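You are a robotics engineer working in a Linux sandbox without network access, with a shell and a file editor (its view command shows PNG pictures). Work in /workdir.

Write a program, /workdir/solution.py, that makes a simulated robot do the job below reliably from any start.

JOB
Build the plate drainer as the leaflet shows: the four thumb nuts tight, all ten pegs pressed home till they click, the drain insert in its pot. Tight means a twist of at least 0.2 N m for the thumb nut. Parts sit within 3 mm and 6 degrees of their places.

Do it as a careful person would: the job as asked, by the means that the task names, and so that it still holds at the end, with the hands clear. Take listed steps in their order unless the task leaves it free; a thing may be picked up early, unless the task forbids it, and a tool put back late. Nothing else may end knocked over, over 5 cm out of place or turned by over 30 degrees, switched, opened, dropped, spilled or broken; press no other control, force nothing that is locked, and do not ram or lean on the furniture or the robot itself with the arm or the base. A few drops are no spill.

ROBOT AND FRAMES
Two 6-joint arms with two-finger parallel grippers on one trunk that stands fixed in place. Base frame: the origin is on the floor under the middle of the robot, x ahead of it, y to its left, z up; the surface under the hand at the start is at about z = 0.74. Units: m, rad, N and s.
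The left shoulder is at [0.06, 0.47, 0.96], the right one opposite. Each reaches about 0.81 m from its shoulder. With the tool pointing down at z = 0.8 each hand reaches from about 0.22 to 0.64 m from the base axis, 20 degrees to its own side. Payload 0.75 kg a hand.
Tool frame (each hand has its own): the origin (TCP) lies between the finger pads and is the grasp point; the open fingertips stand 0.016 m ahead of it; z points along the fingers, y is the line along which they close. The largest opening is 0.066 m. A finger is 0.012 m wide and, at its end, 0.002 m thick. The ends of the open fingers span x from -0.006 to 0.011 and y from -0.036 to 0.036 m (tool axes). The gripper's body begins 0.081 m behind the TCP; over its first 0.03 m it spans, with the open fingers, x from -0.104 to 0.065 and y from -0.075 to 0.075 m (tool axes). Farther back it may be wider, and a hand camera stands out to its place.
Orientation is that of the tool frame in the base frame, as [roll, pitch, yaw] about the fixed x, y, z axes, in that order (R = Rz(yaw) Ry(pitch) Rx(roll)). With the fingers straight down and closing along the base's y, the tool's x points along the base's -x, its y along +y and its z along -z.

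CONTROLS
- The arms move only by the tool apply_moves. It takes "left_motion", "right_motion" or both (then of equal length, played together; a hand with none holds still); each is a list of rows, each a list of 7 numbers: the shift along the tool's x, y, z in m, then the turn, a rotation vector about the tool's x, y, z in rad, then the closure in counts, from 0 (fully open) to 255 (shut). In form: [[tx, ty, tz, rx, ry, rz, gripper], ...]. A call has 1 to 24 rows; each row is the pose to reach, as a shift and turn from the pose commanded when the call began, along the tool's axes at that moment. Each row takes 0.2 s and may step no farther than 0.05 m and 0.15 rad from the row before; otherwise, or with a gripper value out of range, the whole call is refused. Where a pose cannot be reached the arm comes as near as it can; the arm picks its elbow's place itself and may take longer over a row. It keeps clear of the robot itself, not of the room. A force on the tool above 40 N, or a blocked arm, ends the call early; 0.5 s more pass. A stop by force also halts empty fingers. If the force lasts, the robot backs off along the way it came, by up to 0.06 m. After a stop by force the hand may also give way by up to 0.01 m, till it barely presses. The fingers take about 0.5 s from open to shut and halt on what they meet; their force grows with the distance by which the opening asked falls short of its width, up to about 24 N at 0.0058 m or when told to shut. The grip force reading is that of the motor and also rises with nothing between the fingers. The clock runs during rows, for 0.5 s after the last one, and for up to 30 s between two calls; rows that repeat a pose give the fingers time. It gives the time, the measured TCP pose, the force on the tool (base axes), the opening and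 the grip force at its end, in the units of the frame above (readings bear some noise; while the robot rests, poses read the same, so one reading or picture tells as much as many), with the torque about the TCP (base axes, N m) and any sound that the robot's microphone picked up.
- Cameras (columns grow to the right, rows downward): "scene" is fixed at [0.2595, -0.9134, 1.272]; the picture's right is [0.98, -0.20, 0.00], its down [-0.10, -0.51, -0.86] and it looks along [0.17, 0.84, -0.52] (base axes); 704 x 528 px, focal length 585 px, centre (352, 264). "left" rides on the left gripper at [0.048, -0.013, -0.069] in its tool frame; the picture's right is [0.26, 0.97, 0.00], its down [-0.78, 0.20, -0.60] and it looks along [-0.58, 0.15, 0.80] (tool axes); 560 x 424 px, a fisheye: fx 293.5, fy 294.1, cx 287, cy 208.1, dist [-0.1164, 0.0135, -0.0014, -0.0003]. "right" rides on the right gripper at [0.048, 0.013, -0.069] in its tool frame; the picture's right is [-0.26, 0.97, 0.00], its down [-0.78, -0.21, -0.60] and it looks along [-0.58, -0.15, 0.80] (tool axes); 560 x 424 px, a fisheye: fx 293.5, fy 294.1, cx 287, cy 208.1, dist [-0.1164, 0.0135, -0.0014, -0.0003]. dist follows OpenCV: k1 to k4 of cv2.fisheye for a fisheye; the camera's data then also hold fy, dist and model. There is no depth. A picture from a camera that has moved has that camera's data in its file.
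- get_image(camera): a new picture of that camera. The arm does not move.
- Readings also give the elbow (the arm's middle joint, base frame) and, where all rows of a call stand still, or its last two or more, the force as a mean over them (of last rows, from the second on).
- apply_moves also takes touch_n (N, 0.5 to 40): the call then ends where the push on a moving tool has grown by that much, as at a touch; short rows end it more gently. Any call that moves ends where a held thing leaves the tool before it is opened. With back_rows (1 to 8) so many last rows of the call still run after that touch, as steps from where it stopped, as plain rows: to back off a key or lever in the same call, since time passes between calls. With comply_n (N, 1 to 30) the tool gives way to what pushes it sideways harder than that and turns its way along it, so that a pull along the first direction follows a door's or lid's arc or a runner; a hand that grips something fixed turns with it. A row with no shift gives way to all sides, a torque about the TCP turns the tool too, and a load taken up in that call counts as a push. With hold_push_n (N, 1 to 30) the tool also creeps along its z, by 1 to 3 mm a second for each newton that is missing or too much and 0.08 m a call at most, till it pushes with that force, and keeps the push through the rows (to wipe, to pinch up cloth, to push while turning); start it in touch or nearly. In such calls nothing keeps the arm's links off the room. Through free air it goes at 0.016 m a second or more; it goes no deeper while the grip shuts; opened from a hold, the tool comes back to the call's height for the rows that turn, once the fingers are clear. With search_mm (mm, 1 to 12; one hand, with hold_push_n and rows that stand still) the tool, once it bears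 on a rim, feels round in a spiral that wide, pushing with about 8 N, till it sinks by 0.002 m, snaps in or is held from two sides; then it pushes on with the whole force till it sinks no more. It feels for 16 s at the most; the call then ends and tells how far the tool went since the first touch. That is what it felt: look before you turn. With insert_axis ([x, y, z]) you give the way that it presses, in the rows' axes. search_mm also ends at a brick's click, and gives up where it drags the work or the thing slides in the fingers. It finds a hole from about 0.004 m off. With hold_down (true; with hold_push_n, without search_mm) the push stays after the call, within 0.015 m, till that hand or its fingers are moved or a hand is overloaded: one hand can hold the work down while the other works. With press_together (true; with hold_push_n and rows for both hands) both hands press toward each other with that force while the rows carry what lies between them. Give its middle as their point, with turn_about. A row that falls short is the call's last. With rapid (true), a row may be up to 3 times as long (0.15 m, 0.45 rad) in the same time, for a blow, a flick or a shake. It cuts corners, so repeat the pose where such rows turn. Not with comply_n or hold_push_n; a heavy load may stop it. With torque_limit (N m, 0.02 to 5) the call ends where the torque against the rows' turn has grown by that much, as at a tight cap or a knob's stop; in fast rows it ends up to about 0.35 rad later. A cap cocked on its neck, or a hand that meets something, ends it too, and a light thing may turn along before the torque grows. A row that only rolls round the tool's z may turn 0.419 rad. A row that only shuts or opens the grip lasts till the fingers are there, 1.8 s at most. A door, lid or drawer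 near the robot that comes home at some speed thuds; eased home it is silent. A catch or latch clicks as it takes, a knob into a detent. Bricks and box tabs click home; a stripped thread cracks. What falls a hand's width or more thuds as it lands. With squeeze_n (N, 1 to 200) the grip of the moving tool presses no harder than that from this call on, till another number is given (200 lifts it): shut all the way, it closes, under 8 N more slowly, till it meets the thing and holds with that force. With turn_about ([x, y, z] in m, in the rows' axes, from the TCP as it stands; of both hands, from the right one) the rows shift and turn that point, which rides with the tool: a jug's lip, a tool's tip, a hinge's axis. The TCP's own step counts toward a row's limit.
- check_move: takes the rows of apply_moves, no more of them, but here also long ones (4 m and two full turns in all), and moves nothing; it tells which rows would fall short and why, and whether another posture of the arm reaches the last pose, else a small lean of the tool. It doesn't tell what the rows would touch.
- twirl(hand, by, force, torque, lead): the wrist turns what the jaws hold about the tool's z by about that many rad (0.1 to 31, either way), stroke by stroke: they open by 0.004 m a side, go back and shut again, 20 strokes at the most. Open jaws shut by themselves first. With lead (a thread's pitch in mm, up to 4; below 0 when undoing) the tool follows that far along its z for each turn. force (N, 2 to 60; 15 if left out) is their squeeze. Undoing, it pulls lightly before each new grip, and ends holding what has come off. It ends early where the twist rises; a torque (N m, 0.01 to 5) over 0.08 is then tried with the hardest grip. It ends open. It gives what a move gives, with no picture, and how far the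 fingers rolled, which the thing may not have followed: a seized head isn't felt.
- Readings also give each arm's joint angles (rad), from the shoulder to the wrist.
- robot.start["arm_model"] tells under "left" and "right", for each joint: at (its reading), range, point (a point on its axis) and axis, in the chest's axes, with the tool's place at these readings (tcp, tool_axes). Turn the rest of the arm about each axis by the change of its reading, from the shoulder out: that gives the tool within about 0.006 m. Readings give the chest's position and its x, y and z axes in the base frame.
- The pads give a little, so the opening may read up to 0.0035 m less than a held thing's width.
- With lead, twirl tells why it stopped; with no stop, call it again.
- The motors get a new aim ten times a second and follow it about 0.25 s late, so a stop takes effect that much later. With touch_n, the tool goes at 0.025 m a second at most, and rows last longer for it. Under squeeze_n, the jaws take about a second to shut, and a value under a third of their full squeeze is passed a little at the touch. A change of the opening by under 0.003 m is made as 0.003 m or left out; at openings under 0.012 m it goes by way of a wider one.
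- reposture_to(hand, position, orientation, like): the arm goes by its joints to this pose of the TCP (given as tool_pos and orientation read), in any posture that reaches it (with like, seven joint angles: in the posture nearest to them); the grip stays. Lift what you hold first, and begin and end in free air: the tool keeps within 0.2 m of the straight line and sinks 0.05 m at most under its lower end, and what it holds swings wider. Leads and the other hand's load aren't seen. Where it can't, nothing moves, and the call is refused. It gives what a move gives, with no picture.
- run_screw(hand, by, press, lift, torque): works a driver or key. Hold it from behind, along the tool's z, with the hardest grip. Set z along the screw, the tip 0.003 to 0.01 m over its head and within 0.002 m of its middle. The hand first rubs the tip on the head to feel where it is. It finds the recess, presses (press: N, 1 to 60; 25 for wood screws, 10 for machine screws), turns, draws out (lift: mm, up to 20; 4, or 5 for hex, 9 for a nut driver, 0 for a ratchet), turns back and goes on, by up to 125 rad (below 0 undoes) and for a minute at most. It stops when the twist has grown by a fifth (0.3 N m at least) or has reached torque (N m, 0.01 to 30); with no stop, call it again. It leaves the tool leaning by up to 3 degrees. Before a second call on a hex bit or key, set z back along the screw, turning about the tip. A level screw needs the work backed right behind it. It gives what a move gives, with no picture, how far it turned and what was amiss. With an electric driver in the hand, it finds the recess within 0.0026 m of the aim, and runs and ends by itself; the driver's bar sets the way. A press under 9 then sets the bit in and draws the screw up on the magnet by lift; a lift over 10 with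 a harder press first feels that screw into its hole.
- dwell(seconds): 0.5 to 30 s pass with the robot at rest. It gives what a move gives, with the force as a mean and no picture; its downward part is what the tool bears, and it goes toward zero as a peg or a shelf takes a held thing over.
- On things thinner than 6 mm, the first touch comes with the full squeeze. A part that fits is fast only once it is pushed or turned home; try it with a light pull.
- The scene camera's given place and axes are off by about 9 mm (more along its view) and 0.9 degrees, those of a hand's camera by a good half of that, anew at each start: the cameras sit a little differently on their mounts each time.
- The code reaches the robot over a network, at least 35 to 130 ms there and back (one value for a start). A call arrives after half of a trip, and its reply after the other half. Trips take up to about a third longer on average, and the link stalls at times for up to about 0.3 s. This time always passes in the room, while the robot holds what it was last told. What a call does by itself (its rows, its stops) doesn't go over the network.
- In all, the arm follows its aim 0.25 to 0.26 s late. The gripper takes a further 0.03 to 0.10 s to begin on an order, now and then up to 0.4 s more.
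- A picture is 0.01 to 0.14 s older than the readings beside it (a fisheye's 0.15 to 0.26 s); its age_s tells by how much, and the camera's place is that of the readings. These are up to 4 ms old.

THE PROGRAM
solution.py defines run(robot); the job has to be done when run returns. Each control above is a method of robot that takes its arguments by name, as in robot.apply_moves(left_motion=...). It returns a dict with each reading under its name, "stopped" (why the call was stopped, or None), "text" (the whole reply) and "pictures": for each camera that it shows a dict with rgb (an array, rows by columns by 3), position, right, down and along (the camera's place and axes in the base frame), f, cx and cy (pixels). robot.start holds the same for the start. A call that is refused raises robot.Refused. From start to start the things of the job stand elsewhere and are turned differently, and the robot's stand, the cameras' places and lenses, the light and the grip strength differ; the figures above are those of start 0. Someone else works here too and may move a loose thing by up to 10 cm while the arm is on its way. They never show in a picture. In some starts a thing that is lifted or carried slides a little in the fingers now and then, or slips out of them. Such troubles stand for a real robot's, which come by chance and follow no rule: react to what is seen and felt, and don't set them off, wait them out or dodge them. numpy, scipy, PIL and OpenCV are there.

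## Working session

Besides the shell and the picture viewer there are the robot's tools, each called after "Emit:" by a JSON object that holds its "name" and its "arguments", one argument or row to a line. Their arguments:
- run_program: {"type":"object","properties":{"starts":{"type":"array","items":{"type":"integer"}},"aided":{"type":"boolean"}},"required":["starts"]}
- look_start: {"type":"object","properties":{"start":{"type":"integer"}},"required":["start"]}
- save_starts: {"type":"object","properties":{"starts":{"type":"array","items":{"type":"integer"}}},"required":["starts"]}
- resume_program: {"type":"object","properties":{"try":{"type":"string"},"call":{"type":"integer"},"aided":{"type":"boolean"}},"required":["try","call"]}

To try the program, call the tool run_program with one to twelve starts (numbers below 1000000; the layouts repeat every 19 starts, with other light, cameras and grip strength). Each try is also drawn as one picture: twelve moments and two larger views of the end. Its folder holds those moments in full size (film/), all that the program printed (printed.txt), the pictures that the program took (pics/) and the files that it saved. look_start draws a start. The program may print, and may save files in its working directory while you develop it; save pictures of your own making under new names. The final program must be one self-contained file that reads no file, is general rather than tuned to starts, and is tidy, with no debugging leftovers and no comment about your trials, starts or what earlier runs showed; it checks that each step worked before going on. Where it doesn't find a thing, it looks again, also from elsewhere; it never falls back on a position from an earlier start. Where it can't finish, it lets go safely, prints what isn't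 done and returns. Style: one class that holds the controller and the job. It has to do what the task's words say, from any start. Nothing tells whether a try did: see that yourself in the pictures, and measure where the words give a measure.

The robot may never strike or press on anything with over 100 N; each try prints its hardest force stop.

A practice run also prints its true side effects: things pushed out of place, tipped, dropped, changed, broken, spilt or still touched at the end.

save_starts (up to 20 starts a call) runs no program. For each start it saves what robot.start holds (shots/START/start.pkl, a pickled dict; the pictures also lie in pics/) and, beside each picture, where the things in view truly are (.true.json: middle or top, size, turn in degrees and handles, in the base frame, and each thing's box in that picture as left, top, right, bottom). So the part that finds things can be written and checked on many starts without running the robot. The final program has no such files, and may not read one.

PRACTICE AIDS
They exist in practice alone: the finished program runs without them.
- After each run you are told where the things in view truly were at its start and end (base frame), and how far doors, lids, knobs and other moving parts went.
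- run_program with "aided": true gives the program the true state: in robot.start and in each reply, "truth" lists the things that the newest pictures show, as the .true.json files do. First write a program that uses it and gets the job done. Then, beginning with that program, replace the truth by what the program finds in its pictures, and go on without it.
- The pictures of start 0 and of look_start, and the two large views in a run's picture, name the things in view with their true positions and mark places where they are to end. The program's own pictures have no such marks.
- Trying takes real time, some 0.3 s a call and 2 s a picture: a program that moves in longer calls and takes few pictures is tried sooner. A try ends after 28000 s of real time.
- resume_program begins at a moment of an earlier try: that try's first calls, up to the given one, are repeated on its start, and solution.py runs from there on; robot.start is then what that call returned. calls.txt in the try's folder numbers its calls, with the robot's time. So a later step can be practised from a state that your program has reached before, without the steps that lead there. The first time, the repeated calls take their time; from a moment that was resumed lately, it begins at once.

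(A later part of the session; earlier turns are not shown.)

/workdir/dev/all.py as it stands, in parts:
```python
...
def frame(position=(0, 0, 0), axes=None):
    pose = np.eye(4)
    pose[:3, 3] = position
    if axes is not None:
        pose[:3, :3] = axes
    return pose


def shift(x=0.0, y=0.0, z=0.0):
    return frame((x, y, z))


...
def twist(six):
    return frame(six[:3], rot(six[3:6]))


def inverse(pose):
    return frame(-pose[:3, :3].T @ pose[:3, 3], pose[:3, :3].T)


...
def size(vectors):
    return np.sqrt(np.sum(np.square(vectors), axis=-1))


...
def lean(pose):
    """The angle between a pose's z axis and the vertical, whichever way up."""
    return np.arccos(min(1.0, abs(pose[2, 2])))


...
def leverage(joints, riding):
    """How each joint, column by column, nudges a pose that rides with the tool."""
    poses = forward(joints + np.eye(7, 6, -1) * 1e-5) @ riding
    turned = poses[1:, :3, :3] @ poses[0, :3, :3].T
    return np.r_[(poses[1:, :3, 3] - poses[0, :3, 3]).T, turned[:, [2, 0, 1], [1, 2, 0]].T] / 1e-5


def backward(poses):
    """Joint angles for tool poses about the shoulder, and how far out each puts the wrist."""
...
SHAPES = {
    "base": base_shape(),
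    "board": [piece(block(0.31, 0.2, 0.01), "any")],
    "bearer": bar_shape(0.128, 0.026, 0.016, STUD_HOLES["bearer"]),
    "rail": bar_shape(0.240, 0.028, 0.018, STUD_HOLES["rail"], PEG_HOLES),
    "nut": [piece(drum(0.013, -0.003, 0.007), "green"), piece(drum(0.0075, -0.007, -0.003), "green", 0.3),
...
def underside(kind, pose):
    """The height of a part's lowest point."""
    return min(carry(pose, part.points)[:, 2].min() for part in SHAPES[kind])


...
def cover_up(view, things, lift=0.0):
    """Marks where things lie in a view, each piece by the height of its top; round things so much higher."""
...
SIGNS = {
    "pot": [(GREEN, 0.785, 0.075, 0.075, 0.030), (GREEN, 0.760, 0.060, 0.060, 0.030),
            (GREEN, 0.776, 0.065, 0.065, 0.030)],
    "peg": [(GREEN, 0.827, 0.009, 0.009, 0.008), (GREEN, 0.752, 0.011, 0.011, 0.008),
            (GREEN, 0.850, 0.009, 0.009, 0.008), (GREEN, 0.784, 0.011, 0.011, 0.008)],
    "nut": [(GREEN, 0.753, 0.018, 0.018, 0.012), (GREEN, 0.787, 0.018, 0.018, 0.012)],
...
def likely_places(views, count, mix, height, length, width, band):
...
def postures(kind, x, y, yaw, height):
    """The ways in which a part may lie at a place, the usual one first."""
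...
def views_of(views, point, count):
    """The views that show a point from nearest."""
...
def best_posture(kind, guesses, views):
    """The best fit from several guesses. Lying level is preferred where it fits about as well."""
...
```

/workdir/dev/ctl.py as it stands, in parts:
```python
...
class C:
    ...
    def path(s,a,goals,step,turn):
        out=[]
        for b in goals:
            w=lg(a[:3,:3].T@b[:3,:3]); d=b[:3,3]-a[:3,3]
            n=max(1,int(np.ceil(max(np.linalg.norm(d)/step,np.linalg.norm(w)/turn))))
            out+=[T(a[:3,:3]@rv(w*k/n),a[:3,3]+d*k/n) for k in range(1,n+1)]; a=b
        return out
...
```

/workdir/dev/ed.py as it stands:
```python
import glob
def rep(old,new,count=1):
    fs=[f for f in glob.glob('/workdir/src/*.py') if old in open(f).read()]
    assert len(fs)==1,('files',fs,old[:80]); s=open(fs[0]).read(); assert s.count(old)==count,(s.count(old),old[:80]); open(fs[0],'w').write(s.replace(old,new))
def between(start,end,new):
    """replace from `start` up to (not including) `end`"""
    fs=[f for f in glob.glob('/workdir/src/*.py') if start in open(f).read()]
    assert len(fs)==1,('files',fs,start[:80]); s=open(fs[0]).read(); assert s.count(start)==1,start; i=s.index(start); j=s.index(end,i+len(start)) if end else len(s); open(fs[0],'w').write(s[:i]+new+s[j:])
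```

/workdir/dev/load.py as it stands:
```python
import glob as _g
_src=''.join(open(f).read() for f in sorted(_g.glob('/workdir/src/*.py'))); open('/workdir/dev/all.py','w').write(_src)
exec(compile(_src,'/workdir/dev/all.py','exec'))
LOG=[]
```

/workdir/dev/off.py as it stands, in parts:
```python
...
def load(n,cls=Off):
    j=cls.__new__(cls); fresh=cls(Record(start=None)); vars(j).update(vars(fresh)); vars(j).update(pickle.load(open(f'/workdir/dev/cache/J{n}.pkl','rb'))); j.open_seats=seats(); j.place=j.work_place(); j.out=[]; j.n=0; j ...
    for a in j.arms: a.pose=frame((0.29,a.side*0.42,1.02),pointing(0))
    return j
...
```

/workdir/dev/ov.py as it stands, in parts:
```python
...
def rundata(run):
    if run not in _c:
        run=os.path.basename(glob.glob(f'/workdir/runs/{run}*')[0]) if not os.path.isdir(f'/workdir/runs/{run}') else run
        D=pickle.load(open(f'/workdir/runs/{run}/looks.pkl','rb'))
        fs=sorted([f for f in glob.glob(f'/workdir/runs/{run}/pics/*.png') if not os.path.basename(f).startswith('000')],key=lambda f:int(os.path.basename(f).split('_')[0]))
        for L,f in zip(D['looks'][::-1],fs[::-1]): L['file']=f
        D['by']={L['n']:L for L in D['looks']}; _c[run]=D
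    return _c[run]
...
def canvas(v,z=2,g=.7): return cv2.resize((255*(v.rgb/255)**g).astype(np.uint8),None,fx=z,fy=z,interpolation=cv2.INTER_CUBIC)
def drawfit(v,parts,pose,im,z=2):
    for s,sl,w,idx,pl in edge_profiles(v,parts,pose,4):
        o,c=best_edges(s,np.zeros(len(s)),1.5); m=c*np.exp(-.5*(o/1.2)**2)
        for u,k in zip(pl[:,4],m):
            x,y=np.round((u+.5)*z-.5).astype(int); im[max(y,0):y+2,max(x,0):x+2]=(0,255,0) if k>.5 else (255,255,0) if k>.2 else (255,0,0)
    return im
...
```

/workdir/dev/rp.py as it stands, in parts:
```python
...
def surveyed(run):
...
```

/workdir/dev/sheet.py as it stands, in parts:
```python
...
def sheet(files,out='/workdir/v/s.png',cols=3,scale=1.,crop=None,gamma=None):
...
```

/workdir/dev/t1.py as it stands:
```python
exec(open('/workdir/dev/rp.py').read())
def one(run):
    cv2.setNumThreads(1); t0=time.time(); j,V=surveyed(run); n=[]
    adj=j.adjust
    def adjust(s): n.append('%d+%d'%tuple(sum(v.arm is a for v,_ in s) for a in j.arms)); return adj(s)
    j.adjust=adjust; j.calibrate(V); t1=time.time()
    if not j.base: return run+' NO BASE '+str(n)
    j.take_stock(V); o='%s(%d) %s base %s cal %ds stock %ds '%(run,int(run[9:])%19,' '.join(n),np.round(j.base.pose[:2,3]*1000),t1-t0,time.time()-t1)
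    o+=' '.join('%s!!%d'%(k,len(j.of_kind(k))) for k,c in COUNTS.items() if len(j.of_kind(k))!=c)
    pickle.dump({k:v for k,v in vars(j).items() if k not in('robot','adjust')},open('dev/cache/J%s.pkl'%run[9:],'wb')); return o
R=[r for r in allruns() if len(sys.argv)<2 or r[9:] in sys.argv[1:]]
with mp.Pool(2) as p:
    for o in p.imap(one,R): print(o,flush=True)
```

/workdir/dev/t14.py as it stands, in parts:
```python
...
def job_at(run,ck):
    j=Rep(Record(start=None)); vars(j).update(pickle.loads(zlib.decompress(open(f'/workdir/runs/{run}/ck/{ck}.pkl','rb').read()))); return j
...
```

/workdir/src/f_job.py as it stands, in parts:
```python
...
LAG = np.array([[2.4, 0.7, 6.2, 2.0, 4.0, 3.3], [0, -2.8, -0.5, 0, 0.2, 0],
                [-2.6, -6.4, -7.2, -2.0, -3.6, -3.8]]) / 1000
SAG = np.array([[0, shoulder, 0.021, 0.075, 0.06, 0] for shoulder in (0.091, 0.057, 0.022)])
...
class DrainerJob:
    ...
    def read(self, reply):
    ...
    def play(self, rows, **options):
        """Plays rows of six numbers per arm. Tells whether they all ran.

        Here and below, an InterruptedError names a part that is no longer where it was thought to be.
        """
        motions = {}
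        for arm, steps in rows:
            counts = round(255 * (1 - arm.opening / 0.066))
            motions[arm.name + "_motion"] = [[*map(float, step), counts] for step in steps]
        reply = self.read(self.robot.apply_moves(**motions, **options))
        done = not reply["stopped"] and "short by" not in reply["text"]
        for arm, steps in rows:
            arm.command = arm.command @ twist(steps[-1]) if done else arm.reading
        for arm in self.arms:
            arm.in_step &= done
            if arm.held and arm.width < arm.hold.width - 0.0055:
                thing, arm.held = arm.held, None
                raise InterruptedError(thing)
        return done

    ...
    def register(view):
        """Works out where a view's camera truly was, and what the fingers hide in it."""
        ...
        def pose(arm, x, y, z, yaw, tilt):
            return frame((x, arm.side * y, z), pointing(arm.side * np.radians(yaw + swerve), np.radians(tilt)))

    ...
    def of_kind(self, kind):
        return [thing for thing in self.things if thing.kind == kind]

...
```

```bash
cd /workdir && cat > dev/t31.py <<'E'
exec(open('/workdir/dev/t14.py').read().split("if __name__")[0])
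def track(run):
    """per call: arm, n, q, aim, dq"""
    D=rundata(run); cks=sorted(int(os.path.basename(f)[:-4]) for f in glob.glob(f'runs/{run}/ck/*')); out=[]; cmd={}; prev={}
    j=job_at(run,cks[0]); A={a.name:a for a in j.arms}
    for n,name,kw,r in D['calls']:
        for h in A:
            P=frame(r[h+'_tool_pos'],Rotation.from_euler('xyz',r[h+'_orientation']).as_matrix()); q=backward(inverse(A[h].shoulder)@P)[0][0]
            if name=='reposture_to' and kw['hand']==h: cmd[h]=frame(kw['position'],Rotation.from_euler('xyz',kw['orientation']).as_matrix())
            elif h+'_motion' in kw and cmd.get(h) is not None:
                if r.get('stopped') or 'short by' in r['text']: cmd[h]=None
                else:
                    a0=backward(inverse(A[h].shoulder)@cmd[h])[0][0]
                    cmd[h]=cmd[h]@twist(np.array(kw[h+'_motion'][-1][:6])); aim=backward(inverse(A[h].shoulder)@cmd[h])[0][0]
                    out.append(Record(h=h,n=n,q=q,aim=aim,daim=aim-a0,dq=q-prev[h],rows=len(kw[h+'_motion']),lev=-leverage(q,shift(z=-0.1))[2],F=r[h+'_wrist_force']))
            prev[h]=q
    return out,{c:job_at(run,c) for c in cks}
if __name__=='__main__':
    np.set_printoptions(precision=1,suppress=True,linewidth=220,formatter={'float':'{:6.1f}'.format})
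    T,J=track(sys.argv[1]); a,b=int(sys.argv[2]),int(sys.argv[3])
    for t in T:
        if a<=t.n<=b:
            mid=LAG[1]+SAG[1]*t.lev; half=(LAG[0]+SAG[0]*t.lev-LAG[2]-SAG[2]*t.lev)/2
            print(t.n,t.h[0],t.rows,'dq',np.clip(t.dq*1000,-99,99),'lag-mid',(t.q-t.aim-mid)*1000,'half',half[[1,2,4]]*1000)
    for c,j in J.items():
        if a-100<c<b+200: print(c,[a.learned[[0,2]][:,[1,2,4]].ravel()*1000 for a in j.arms])
E
./py dev/t31.py 047_start48 194 240
```

```text
194 r 20 dq [  99.0   99.0  -99.0   -2.3  -99.0  -99.0] lag-mid [   3.0  -11.4   -6.6   -4.1    1.5    6.7] half [  21.2    6.7    3.8]
196 r 2 dq [   0.1   15.0   13.6    0.8  -27.7    0.2] lag-mid [   8.3  -11.3   -7.8   -6.4    4.0    6.7] half [  21.2    6.7    3.8]
197 r 2 dq [  -0.4   -2.6    5.2    1.1   -0.8    6.1] lag-mid [   9.2   28.6   -3.1   -6.0   -1.6   13.5] half [  21.1    6.7    3.8]
198 r 2 dq [  -0.3   -3.9    0.4   -0.3   -1.8   -0.1] lag-mid [  10.0   25.9   10.7   -3.4   -3.4   14.5] half [  21.1    6.7    3.8]
199 r 4 dq [  -0.9   54.4    6.3   -3.2  -65.8   -0.3] lag-mid [  10.2  -16.3   -4.9   -6.7   -1.1   15.5] half [  21.2    6.7    3.8]
200 r 1 dq [   5.1    0.2    0.3   -2.6   -0.7    6.4] lag-mid [   6.6    1.7    1.7   -3.0   -2.6    7.6] half [  21.2    6.7    3.8]
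201 r 5 dq [   2.6  -39.5   -6.9   -3.7   56.5    6.2] lag-mid [   4.2   29.2    7.4   -4.4   -2.2    7.8] half [  21.1    6.7    3.8]
202 r 14 dq [  99.0   31.0  -99.0   11.6   99.0   99.0] lag-mid [   5.5   -5.0  -10.0   -4.5    3.8    6.6] half [  22.0    6.7    3.8]
203 r 4 dq [  -4.9   16.0   19.6   -1.4  -38.7   -7.3] lag-mid [   8.8   -7.5  -14.9   -2.4    4.6    9.8] half [  22.0    6.7    3.8]
205 r 2 dq [   3.2    0.8   -8.5   -3.0    0.0    5.3] lag-mid [   4.8    2.2   -7.2   -3.5    6.0    6.5] half [  22.1    6.7    3.8]
206 r 2 dq [   0.8    0.6   -3.9   -1.2   10.2    3.5] lag-mid [   8.3    2.0   -2.6   -1.7   -3.5    4.6] half [  22.1    6.7    3.8]
207 r 2 dq [  -2.2    0.4  -14.7    2.1    7.6   -1.8] lag-mid [   6.3    1.7  -13.4    1.7    6.4   -0.7] half [  22.1    6.7    3.8]
208 r 2 dq [   1.2   -1.4   -8.3   -0.9   14.6    3.8] lag-mid [   3.1    0.0   -7.0   -1.4   -1.9    5.0] half [  22.1    6.7    3.8]
209 r 2 dq [   0.4    0.8  -20.9   -0.1   20.1    1.8] lag-mid [   8.5    2.1  -19.6   -0.6    9.6    3.0] half [  22.2    6.7    3.8]
210 r 7 dq [   1.5   49.5  -17.4   -0.5    5.2    2.9] lag-mid [   3.7  -25.2  -18.6   -0.8    5.4    4.1] half [  22.2    6.7    3.8]
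211 r 3 dq [   1.4    3.4  -27.4   -1.1   16.8    1.0] lag-mid [   3.6   38.9  -26.0   -1.5   17.0    2.2] half [  22.4    6.7    3.8]
212 r 4 dq [  -4.8  -56.3   99.0    9.4  -81.4   -8.7] lag-mid [   8.9   37.0  -18.4   -1.1    7.7   14.8] half [  22.0    6.7    3.8]
214 r 2 dq [  -4.6   -0.7  -14.5    0.3    6.1    0.4] lag-mid [   6.1    0.6  -13.2   -0.1    6.3    1.6] half [  22.1    6.7    3.8]
215 r 2 dq [   0.7    0.6  -10.4    0.1   14.8    3.0] lag-mid [   2.8    2.0   -9.1   -0.3   -0.6    4.2] half [  22.1    6.7    3.8]
216 r 2 dq [   0.4   -1.1   -5.4   -0.1    6.4    0.6] lag-mid [   2.5    0.3   -4.0   -0.5   -5.4    1.7] half [  22.1    6.7    3.8]
217 r 2 dq [   1.1    0.4   -1.8    0.4    5.5   -0.9] lag-mid [   3.2    1.8   -0.4   -0.1   -6.7    0.3] half [  22.1    6.7    3.8]
218 r 2 dq [  -0.3   -1.2   -9.3   -0.2   11.5    4.1] lag-mid [   8.2    0.1   -8.0   -0.7    2.0    5.3] half [  22.1    6.7    3.8]
219 r 6 dq [   2.3   42.1  -14.6   -0.6    4.7    2.7] lag-mid [   4.6  -23.1  -15.7   -0.8    5.2    3.9] half [  22.1    6.7    3.8]
220 r 3 dq [   4.5    1.4  -11.3   -0.5   -0.4    3.6] lag-mid [   6.8   40.4   -9.9   -0.9    0.2    4.8] half [  22.2    6.7    3.8]
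221 r 5 dq [  -5.0  -50.0   77.2    0.6  -50.1  -12.6] lag-mid [   8.9   33.9  -12.6    2.4    5.0   16.4] half [  21.9    6.7    3.8]
223 r 2 dq [  -0.4    0.7   -8.2   -2.0   -7.1    6.2] lag-mid [   9.2    2.0   -6.9   -2.4    2.5    7.4] half [  22.0    6.7    3.8]
224 r 2 dq [  -0.6    0.8   -9.1   -0.7   12.2    2.0] lag-mid [   8.5    2.2   -7.8   -1.2   -1.3    3.1] half [  22.0    6.7    3.8]
225 r 2 dq [  -0.2   -0.4   -7.1   -0.1    7.4    6.0] lag-mid [   2.5    1.0   -5.8   -0.5   -4.1    7.2] half [  22.1    6.7    3.8]
226 r 2 dq [  -0.6    0.2   -0.7    1.6    3.8   -1.1] lag-mid [   2.1    1.6    0.7    1.2   -9.0    0.1] half [  22.0    6.7    3.8]
227 r 2 dq [   0.3    0.4   -2.5   -0.0    2.1    0.3] lag-mid [   2.9    1.8   -1.1   -0.5   -9.1    1.5] half [  22.1    6.7    3.8]
228 r 5 dq [   1.4   34.1  -12.8   -1.5    4.6    7.1] lag-mid [   4.1  -23.7  -13.9   -1.7    3.6    8.3] half [  22.1    6.7    3.8]
229 r 3 dq [   1.4    0.2   -7.9   -2.0    6.5    2.3] lag-mid [   4.1   39.5   -6.5   -2.5    5.5    3.4] half [  22.1    6.7    3.8]
230 r 4 dq [  -0.4  -34.7   49.5    0.0  -30.4  -24.1] lag-mid [  10.2   34.6  -10.8   -2.2    3.6   14.7] half [  21.9    6.7    3.8]
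232 r 2 dq [  -1.0   -0.5   -6.3   -2.6   -9.8    2.8] lag-mid [   8.8    0.9   -4.9   -3.1    6.6    4.0] half [  22.0    6.7    3.8]
233 r 2 dq [   0.1   -0.2  -14.7   -0.1   14.9    2.4] lag-mid [   2.9    1.2  -13.4   -0.6    5.2    3.6] half [  22.0    6.7    3.8]
234 r 2 dq [   0.2    1.0  -14.4   -0.4   15.4    0.6] lag-mid [   3.0    2.4  -13.1   -0.9    4.9    1.8] half [  22.1    6.7    3.8]
235 r 2 dq [  -0.6   -0.4   -9.8   -0.1   10.3   -0.4] lag-mid [   2.2    0.9   -8.5   -0.5    0.0    0.8] half [  22.1    6.7    3.8]
236 r 2 dq [   0.7   -0.6   -3.5   -0.5    7.0    1.0] lag-mid [   3.5    0.8   -2.2   -1.0   -3.7    2.2] half [  22.1    6.7    3.8]
237 r 7 dq [   0.4   47.6  -16.7   -0.6    6.5    0.8] lag-mid [   3.3  -22.3  -17.9   -0.9    7.4    2.0] half [  22.2    6.7    3.8]
238 r 3 dq [   2.8   -1.1  -26.7   -1.0   13.5    3.3] lag-mid [   5.6   37.5  -25.4   -1.4   14.4    4.5] half [  22.3    6.7    3.8]
239 r 4 dq [  -5.6  -37.7   73.9    6.9  -44.9  -16.9] lag-mid [   7.8   42.2  -29.6   -4.2   17.8    8.7] half [  22.0    6.7    3.8]
101 [array([   0.0,    0.0,    0.2,    0.6,    0.2,    0.0]), array([   0.0,    0.8,   -0.9,   -0.2,    1.2,   -3.1])]
124 [array([   0.0,    0.0,    3.7,    0.5,   -0.0,    0.0]), array([   0.0,    0.8,   -0.9,   -0.2,    1.2,   -3.1])]
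161 [array([   0.3,    1.1,    1.6,   -0.6,    1.3,   -0.9]), array([   0.0,    0.8,   -0.9,   -0.2,    1.2,   -3.1])]
192 [array([   0.3,    1.1,    1.8,   -0.3,    1.1,   -0.7]), array([   0.0,    0.8,   -0.9,   -0.2,    1.2,   -3.1])]
361 [array([   0.3,    1.1,    1.8,   -0.3,    1.1,   -0.7]), array([  12.4,    2.2,    0.0,    3.7,   -9.8,   -1.1])]
```

```bash
cd /workdir && grep -E '^ *#[0-9]+ [0-9.]+ (rep|dwe|app R)|REFUSED|STOP' runs/047_start48/log.txt | awk '{n=substr($1,2)+0} n>85&&n<197' | cut -c1-170; ./py dev/t31.py 047_start48 74 195 | grep ' r ' | tail -8;  ./py dev/t31.py 047_start48 361 372 | grep ' r '; ./py dev/t31.py 047_start48 746 756 | grep ' r '; ./py dev/t31.py 047_start48 1175 1185 | tail -12
```

```text
        #86 135.5 app R2 (360.1,-80.0,814.4) s0.460 q5=1.26 F[2, 4, -1] Tz0.04 w24.9
        #87 136.6 app R2 (360.0,-80.1,814.3) s0.460 q5=1.26 F[3, 3, -1] Tz-0.00 w24.9
        #88 138.0 app R4 (359.1,-82.3,807.5) s0.459 q5=1.26 F[2, 0, 6] Tz0.02 w24.9
      #89 139.2 app R3 (361.1,-80.7,815.2) s0.459 q5=1.26 F[2, 2, -5] Tz0.04 w24.9
        #90 141.2 app R7 (360.2,-47.8,819.6) s0.490 q5=1.26 F[-5, -9, 1] Tz-0.05 w24.9
        #92 143.0 app R5 (360.8,-82.9,815.0) s0.460 q5=1.24 F[7, 9, -4] Tz0.07 w24.9
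        #93 144.0 app R2 (360.7,-80.1,815.2) s0.460 q5=1.24 F[1, 2, -1] Tz-0.06 w24.9
        #94 145.0 app R2 (360.6,-80.2,815.3) s0.460 q5=1.24 F[0, 0, -2] Tz0.01 w24.9
        #95 146.4 app R4 (359.3,-82.7,804.9) s0.460 q5=1.24 F[-1, -2, 4] Tz0.09 w24.9
          #96 147.9 app R4 (359.2,-82.7,791.2) s0.458 q5=1.27 F[0, 0, 4] Tz0.02 w24.9
          #97 149.3 app R4 (360.0,-81.6,777.8) s0.457 q5=1.29 F[2, 1, 3] Tz0.10 w24.9
          #98 150.7 app R4 (359.7,-81.8,765.4) s0.458 q5=1.30 F[-5, -7, 5] Tz0.10 w24.9
          #99 151.5 app R1 (359.9,-81.5,765.1) s0.458 q5=1.30 F[-2, -4, 0] Tz-0.04 w37.9
          #100 153.1 app R5 (355.1,-80.7,810.4) s0.458 q5=1.26 F[3, 4, -5] Tz-0.02 w37.9
      #102 157.8 app R19 (288.4,-415.6,1018.3) s0.349 q5=0.30 F[7, 3, 1] Tz0.03 w37.9
        #132 206.3 app L20 (471.4,198.3,805.5) s0.454 q5=-0.03 F[1, 0, 0] Tz0.04 w0.0 STOP stopped in row 8 (left hand): the held thing left the tool; the commanded pose 
      #133 207.1 rep L0 (470.9,198.6,805.5) s0.454 q5=-0.03 F[-3, 2, 0] Tz0.04 w0.0
      #194 303.7 app R20 (537.8,-285.4,805.9) s0.515 q5=-1.15 F[1, 0, 3] Tz0.02 w65.9
    #196 304.9 app R2 (536.3,-285.8,794.6) s0.513 q5=-1.15 F[1, 0, 3] Tz-0.03 w43.9
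95 r 4 dq [  -0.4   21.7   -0.3   -1.0   -1.6    0.9] lag-mid [  -0.6  -22.4   -1.9   -3.2   -4.2    0.4] half [  19.8    6.7    3.8]
96 r 4 dq [   3.4   24.2   13.2  -23.8  -41.4   31.9] lag-mid [  -2.4  -21.7   -4.0    2.5    1.5   -5.1] half [  19.8    6.7    3.8]
97 r 4 dq [   0.1   28.7    2.3  -13.3  -35.4   24.7] lag-mid [  -0.1  -21.5    1.8   -0.5   -4.1    5.0] half [  19.8    6.7    3.8]
98 r 4 dq [  -0.5   28.4   -3.7   -4.1  -18.3    5.8] lag-mid [  -0.4  -23.7   10.7    4.1    0.9    3.0] half [  19.8    6.7    3.8]
99 r 1 dq [  -0.0    1.5   -1.8    0.1    0.3   -0.1] lag-mid [  -0.2    1.4   -0.8    0.3   -1.7   -0.5] half [  19.8    6.7    3.8]
100 r 5 dq [   7.6  -99.0    3.0   35.9   90.0  -37.7] lag-mid [  -2.0   16.1    9.8    3.0  -10.8    1.2] half [  19.7    6.7    3.8]
102 r 19 dq [ -99.0  -99.0   99.0   99.0   99.0  -99.0] lag-mid [  26.2    9.8    1.7   -7.9  -12.9   25.3] half [  11.6    6.7    3.8]
194 r 20 dq [  99.0   99.0  -99.0   -2.3  -99.0  -99.0] lag-mid [   3.0  -11.4   -6.6   -4.1    1.5    6.7] half [  21.2    6.7    3.8]
362 r 19 dq [ -99.0  -99.0   99.0  -14.3  -99.0   99.0] lag-mid [   0.7  -20.3    6.7   -3.1   -1.9    2.7] half [  13.5    6.7    3.8]
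364 r 3 dq [  14.3   32.2   -7.1   10.6  -41.8    0.1] lag-mid [   3.5  -19.9   14.0   -3.4   -0.9    4.6] half [  13.7    6.7    3.8]
365 r 4 dq [  -5.5   99.0    7.0   -7.9  -99.0   -4.1] lag-mid [   4.3   -9.3    3.2   -0.7   -0.1    0.6] half [  13.6    6.7    3.8]
366 r 1 dq [  -3.2   -0.3    1.3    1.0   -5.9   -6.1] lag-mid [   2.6    7.2   -2.0   -0.9   -7.0   -2.1] half [  13.6    6.7    3.8]
367 r 5 dq [  -3.4  -90.0   -6.3   -2.2   91.4   -3.6] lag-mid [   2.5   19.3    7.0   -4.4   -0.5    0.8] half [  13.7    6.7    3.8]
368 r 18 dq [  99.0   99.0  -99.0    9.2   99.0   98.7] lag-mid [   7.7  -17.2   -2.3   -3.3    3.2   10.7] half [  20.0    6.7    3.8]
369 r 5 dq [ -12.8   24.0   24.8   -0.0  -34.1  -30.6] lag-mid [   1.1  -15.3  -13.1    6.6    8.7   -3.6] half [  19.8    6.7    3.8]
371 r 2 dq [   3.7    0.6   -0.8   -1.6  -14.8    1.2] lag-mid [  -1.4    8.1   -4.1   -3.5    9.8    5.2] half [  19.9    6.7    3.8]
372 r 2 dq [   2.1   -0.6   -0.1    0.1   -1.3    0.0] lag-mid [  -0.7    6.9   -3.4   -1.9    8.9    4.1] half [  19.9    6.7    3.8]
749 r 20 dq [  99.0   99.0  -99.0   99.0   99.0  -99.0] lag-mid [  -2.2  -16.2    0.0   -1.3    4.0   10.9] half [  18.2    6.7    3.8]
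750 r 11 dq [  77.7   99.0  -99.0   65.2   40.2  -99.0] lag-mid [  -2.9  -23.2    0.1   -0.3    2.3    6.2] half [  20.0    6.7    3.8]
752 r 3 dq [  -1.5   17.7    0.5   -2.5  -24.6  -13.8] lag-mid [   1.1  -22.3   -2.2    4.0    4.9    3.0] half [  20.0    6.7    3.8]
753 r 4 dq [   0.9   56.2   19.7   -2.7  -61.3  -16.1] lag-mid [  -3.1  -12.8  -11.9    2.7   10.1    1.1] half [  20.0    6.7    3.8]
754 r 1 dq [   0.5    0.7   -0.9   -1.1    0.8    1.3] lag-mid [   3.6    6.0   -2.2   -3.0    0.3    4.1] half [  20.0    6.7    3.8]
755 r 7 dq [  -4.7  -71.8  -23.0    2.6   84.5   20.9] lag-mid [  -1.4   18.8   13.6   -0.7   -7.9   -2.3] half [  20.0    6.7    3.8]
756 r 20 dq [  99.0   99.0  -99.0  -99.0  -99.0   99.0] lag-mid [  -1.2  -25.0   -0.9    5.4   16.1   -7.4] half [  24.8    6.7    3.8]
1176 r 18 dq [ -99.0  -99.0   99.0    0.9  -99.0   66.0] lag-mid [   2.8  -19.7   -0.8   -1.1    7.3    3.9] half [  15.9    6.7    3.8]
1178 r 3 dq [   3.0   23.8   16.2   -1.9  -41.9    8.4] lag-mid [  -5.0  -19.3    0.0    3.2    2.6   -5.6] half [  15.9    6.7    3.8]
1179 r 2 dq [   2.4    0.2   -7.0   -3.2    4.0    8.6] lag-mid [  -3.0  -19.8    8.4   -2.3   -1.4    2.0] half [  16.0    6.7    3.8]
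1180 r 4 dq [  -0.5   75.0   15.5    1.2  -87.4   -2.8] lag-mid [  -0.5  -15.5  -11.8   -1.1   10.0    6.9] half [  16.0    6.7    3.8]
1181 r 1 dq [  -0.9    0.9   -1.0    1.4    0.1   -3.8] lag-mid [  -1.1    2.8   -1.4   -0.5    2.8   -1.2] half [  16.0    6.7    3.8]
1182 r 5 dq [   1.4  -62.6  -16.3    0.1   74.6    2.7] lag-mid [   1.2   16.9    7.9   -1.6   -2.3    5.2] half [  16.0    6.7    3.8]
1183 r 15 dq [  99.0   99.0  -99.0    1.6   99.0  -37.8] lag-mid [   1.6  -15.6    7.3    0.6    0.2    7.0] half [  19.4    6.7    3.8]
1184 r 4 dq [  -4.5   17.2   14.5    0.2  -33.7   -0.4] lag-mid [   2.8  -19.8   -4.8    0.8    0.0    3.4] half [  19.4    6.7    3.8]
1129 [array([   0.3,    2.7,   -0.3,   -0.7,    2.7,    1.6]), array([   4.8,   -0.2,   -2.0,   -1.2,    1.3,    7.1])]
1175 [array([   0.3,    2.7,   -0.3,   -0.7,    2.7,    1.6]), array([   5.0,   -0.2,    3.4,    0.1,   -2.1,    3.0])]
1195 [array([   0.3,    2.7,   -0.3,   -0.7,    2.7,    1.6]), array([   5.0,    0.2,    1.4,   -1.2,   -0.9,   -2.8])]
```

```bash
cd /workdir && cat > dev/e1.py <<'E'
exec(open('/workdir/dev/ed.py').read())
rep('''            arm.in_step &= done
            if arm.held and arm.width''','''            arm.in_step &= done
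        for arm in self.arms:
            if arm.held and arm.width''')
E
python3 dev/e1.py; (time ./py dev/t1.py) 2>&1 | cut -c1-130
```

```text
018_start19(0) 6+8 7+8 7+8 base [521. -40.] cal 7s stock 8s 
018_start20(1) 8+9 8+9 8+9 base [481. -12.] cal 7s stock 10s 
018_start21(2) 6+8 7+8 7+8 base [530. -52.] cal 7s stock 13s 
018_start22(3) 8+8 8+8 8+8 base [498.  76.] cal 7s stock 11s 
018_start23(4) 6+8 6+8 6+8 base [542.  -1.] cal 6s stock 7s 
018_start24(5) 6+8 6+8 6+8 base [520. -61.] cal 6s stock 16s 
018_start25(6) 7+8 7+8 7+8 base [523. -14.] cal 7s stock 15s 
018_start26(7) 7+8 7+8 7+8 base [536. -26.] cal 7s stock 39s 
018_start27(8) 6+7 6+8 6+8 base [531. -52.] cal 7s stock 12s 
018_start28(9) 7+8 6+9 7+9 base [508.  11.] cal 7s stock 31s 
019_start29(10) 7+7 7+8 7+8 base [521.   1.] cal 7s stock 10s 
019_start30(11) 7+8 7+8 7+8 base [568.   4.] cal 7s stock 10s 
019_start31(12) 7+8 7+8 7+8 base [536.  44.] cal 7s stock 11s 
019_start33(14) 6+5 7+7 7+7 base [586.  62.] cal 7s stock 11s 
019_start34(15) 6+8 6+8 6+8 base [535. -45.] cal 7s stock 12s 
019_start35(16) 6+7 7+9 7+9 base [515. -50.] cal 8s stock 15s 
019_start36(17) 5+6 7+7 7+7 base [512.  51.] cal 7s stock 14s 
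019_start37(18) 6+8 7+8 7+8 base [542. -40.] cal 7s stock 8s 
039_start38(0) 7+8 7+8 7+8 base [521. -40.] cal 7s stock 7s 
039_start40(2) 2+8 7+8 7+8 base [531. -52.] cal 7s stock 39s 
039_start41(3) 8+7 8+7 8+7 base [497.  74.] cal 7s stock 17s 
039_start42(4) 7+9 7+9 7+9 base [541.  -0.] cal 7s stock 6s 
044_start39(1) 8+9 8+9 8+9 base [481. -11.] cal 4s stock 5s 
044_start43(5) 5+8 6+8 6+8 base [523. -62.] cal 4s stock 10s 
044_start46(8) 6+6 6+8 6+8 base [530. -50.] cal 4s stock 11s 
044_start49(11) 5+8 6+8 6+8 base [569.   2.] cal 4s stock 7s 
046_start52(14) 7+6 7+7 7+7 base [586.  63.] cal 4s stock 6s 
046_start54(16) 4+8 6+8 6+8 base [519. -52.] cal 4s stock 16s insert!!0
046_start55(17) 6+6 7+7 7+7 base [514.  51.] cal 4s stock 8s 
046_start59(2) 6+8 7+8 7+8 base [531. -50.] cal 4s stock 12s 
047_start44(6) 6+8 6+8 6+8 base [524. -13.] cal 4s stock 10s 
047_start45(7) 7+7 7+8 7+8 base [534. -26.] cal 4s stock 8s 
047_start48(10) 7+7 7+8 7+8 base [522.   1.] cal 4s stock 11s 
047_start51(13) 8+9 7+9 7+9 base [465. -15.] cal 4s stock 5s 

real	5m39.753s
user	11m4.710s
sys	0m1.507s
```

```bash
cd /workdir && (time ./py dev/off.py) 2>&1 | cut -c1-260; awk 'length>120{print FILENAME": "FNR": "length}' src/*.py
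```

```text
19(0) base y-15 picks 23 worst 3.4 2s
20(1) base y-15 picks 24 worst 3.4 2s
21(2) base y-27 picks 25 worst 5.6 3s
22(3) base y22 picks 26 worst 5.6 3s
23(4) base y-15 picks 26 worst 3.2 3s
24(5) base y-29 picks 24 worst 5.3 3s
25(6) base y-15 picks 24 worst 5.7 2s
26(7) base y-15 picks 23 worst 3.3 2s
27(8) base y-31 picks 26 worst 3.9 4s
28(9) base y-15 picks 24 worst 3.5 2s
29(10) base y-15 picks 23 worst 4.3 2s
30(11) base y-15 picks 26 worst 4.2 3s
31(12) base y20 picks 24 worst 5.4 2s
33(14) base y16 picks 25 worst 7.3 3s
34(15) base y-15 picks 24 worst 6.3 2s
35(16) base y-15 picks 25 worst 4.9 3s
36(17) base y20 picks 25 worst 5.3 3s
37(18) base y-21 picks 24 worst 3.0 2s
38(0) base y-15 picks 23 worst 3.4 2s
39(1) base y-15 picks 24 worst 3.2 2s
40(2) base y-29 picks 24 worst 8.4 3s
41(3) base y22 picks 26 worst 5.6 3s
42(4) base y-15 picks 26 worst 3.3 3s
43(5) base y-29 picks 24 worst 4.3 3s
44(6) base y-15 picks 24 worst 5.6 3s
45(7) base y-15 picks 23 worst 3.4 2s
46(8) base y-29 picks 26 worst 3.9 4s
48(10) base y-15 picks 24 worst 4.2 2s
49(11) base y-15 picks 25 worst 4.3 3s
51(13) base y-15 picks 23 worst 6.8 2s
52(14) base y18 picks 25 worst 7.6 3s
54(16) base y-15 picks 13 worst 2.8 3s FAIL no plan for peg at [ 0.408 -0.253  0.752]
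55(17) base y20 picks 25 worst 5.3 3s
59(2) base y-25 picks 25 worst 5.4 3s

real	0m53.945s
user	1m45.840s
sys	0m0.613s
src/f_job.py: 632: 121
src/f_job.py: 700: 122
src/g_fit.py: 212: 121
```

```bash
cd /workdir && cat > dev/t32.py <<'E'
exec(open('/workdir/dev/t14.py').read().split("if __name__")[0])
run=sys.argv[1]
j,V=surveyed(run); vars(j).update(pickle.load(open('dev/cache/J%s.pkl'%run[9:],'rb')))
for v in V: v.arm=j.arms[v.arm.name=='right']; j.register(v)
old=job_at(run,42)
for t in j.things: print(t.kind,t.pose[:3,3],round(np.degrees(lean(t.pose))), '| old', min((size(o.pose[:3,3]-t.pose[:3,3]).round(3) for o in old.of_kind(t.kind)),default=None))
print([t.pose[:3,3] for t in old.of_kind('insert')], j.edge)
known=[t for t in j.things if t.kind not in('insert','board')]
for v in V: cover_up(v,known,.1)
for s in SIGNS['insert']:
    for x,y,yaw in likely_places(V,1,*s):
        if size(np.array([x,y])-[.302,-.448])<.03:
            near=views_of(V,np.array([x,y,s[1]]),5)
            r=best_posture('insert',postures('insert',x,y,yaw,s[1]),near); print(s,x,y,r.score,r.scores,r.count,r.pose[:3,3],underside('insert',r.pose))
near=views_of(V,np.array([.302,-.448,.75]),5)
ims=[drawfit(v,SHAPES['insert'],r.pose,canvas(v)) for v in near[:3]]
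peg=min(j.of_kind('peg'),key=lambda t:t.pose[2,3]); near=views_of([v for v in V if not cover_up(v,[])],peg.pose[:3,3],3)
ims+=[drawfit(v,SHAPES['peg'],peg.pose,canvas(v)) for v in near]
sheet(ims,'/workdir/v/s.png',3,.55)
E
./py dev/t32.py 046_start54
```

```text
base [ 0.5188 -0.0517  0.74  ] 0 | old 0.0
pot [ 0.3674 -0.2271  0.7795] 0 | old 0.0
peg [ 0.428  -0.2832  0.7923] 0 | old 0.0
peg [ 0.4272 -0.3211  0.7927] 0 | old 0.0
peg [ 0.4778 -0.2846  0.7923] 0 | old 0.0
peg [ 0.4262 -0.3588  0.7926] 0 | old 0.0
peg [ 0.4234 -0.4349  0.793 ] 0 | old 0.0
peg [ 0.4249 -0.3964  0.7931] 0 | old 0.0
peg [ 0.4765 -0.3221  0.7925] 0 | old 0.0
peg [ 0.4737 -0.4361  0.7931] 0 | old 0.0
peg [ 0.4077 -0.2529  0.7522] 90 | old 0.0
peg [0.7042 0.0585 0.7779] 88 | old 0.0
nut [ 0.327  -0.0762  0.7452] 0 | old 0.0
nut [ 0.5966 -0.2442  0.7541] 87 | old 0.0
nut [ 0.5005 -0.4772  0.7487] 0 | old 0.0
nut [ 0.556  -0.3406  0.7568] 0 | old 0.0
rail [0.48   0.2692 0.759 ] 0 | old 0.0
rail [0.4869 0.3342 0.7588] 0 | old 0.0
bearer [0.515  0.4114 0.747 ] 0 | old 0.0
bearer [0.3903 0.0649 0.7473] 0 | old 0.0
board [0.4799 0.2696 0.7444] 0 | old 0.0
board [ 0.4858 -0.3608  0.7451] 0 | old 0.0
[] 0.28200000000000014
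((-1, 0, 1), 0.75, 0.04, 0.04, 0.015) 0.29700000000000015 -0.44699999999999973 0.3647670789554831 [0.5578 0.2924 0.2269 0.2038] 349 [ 0.2973 -0.448   0.7925] 0.7424245770013466
```

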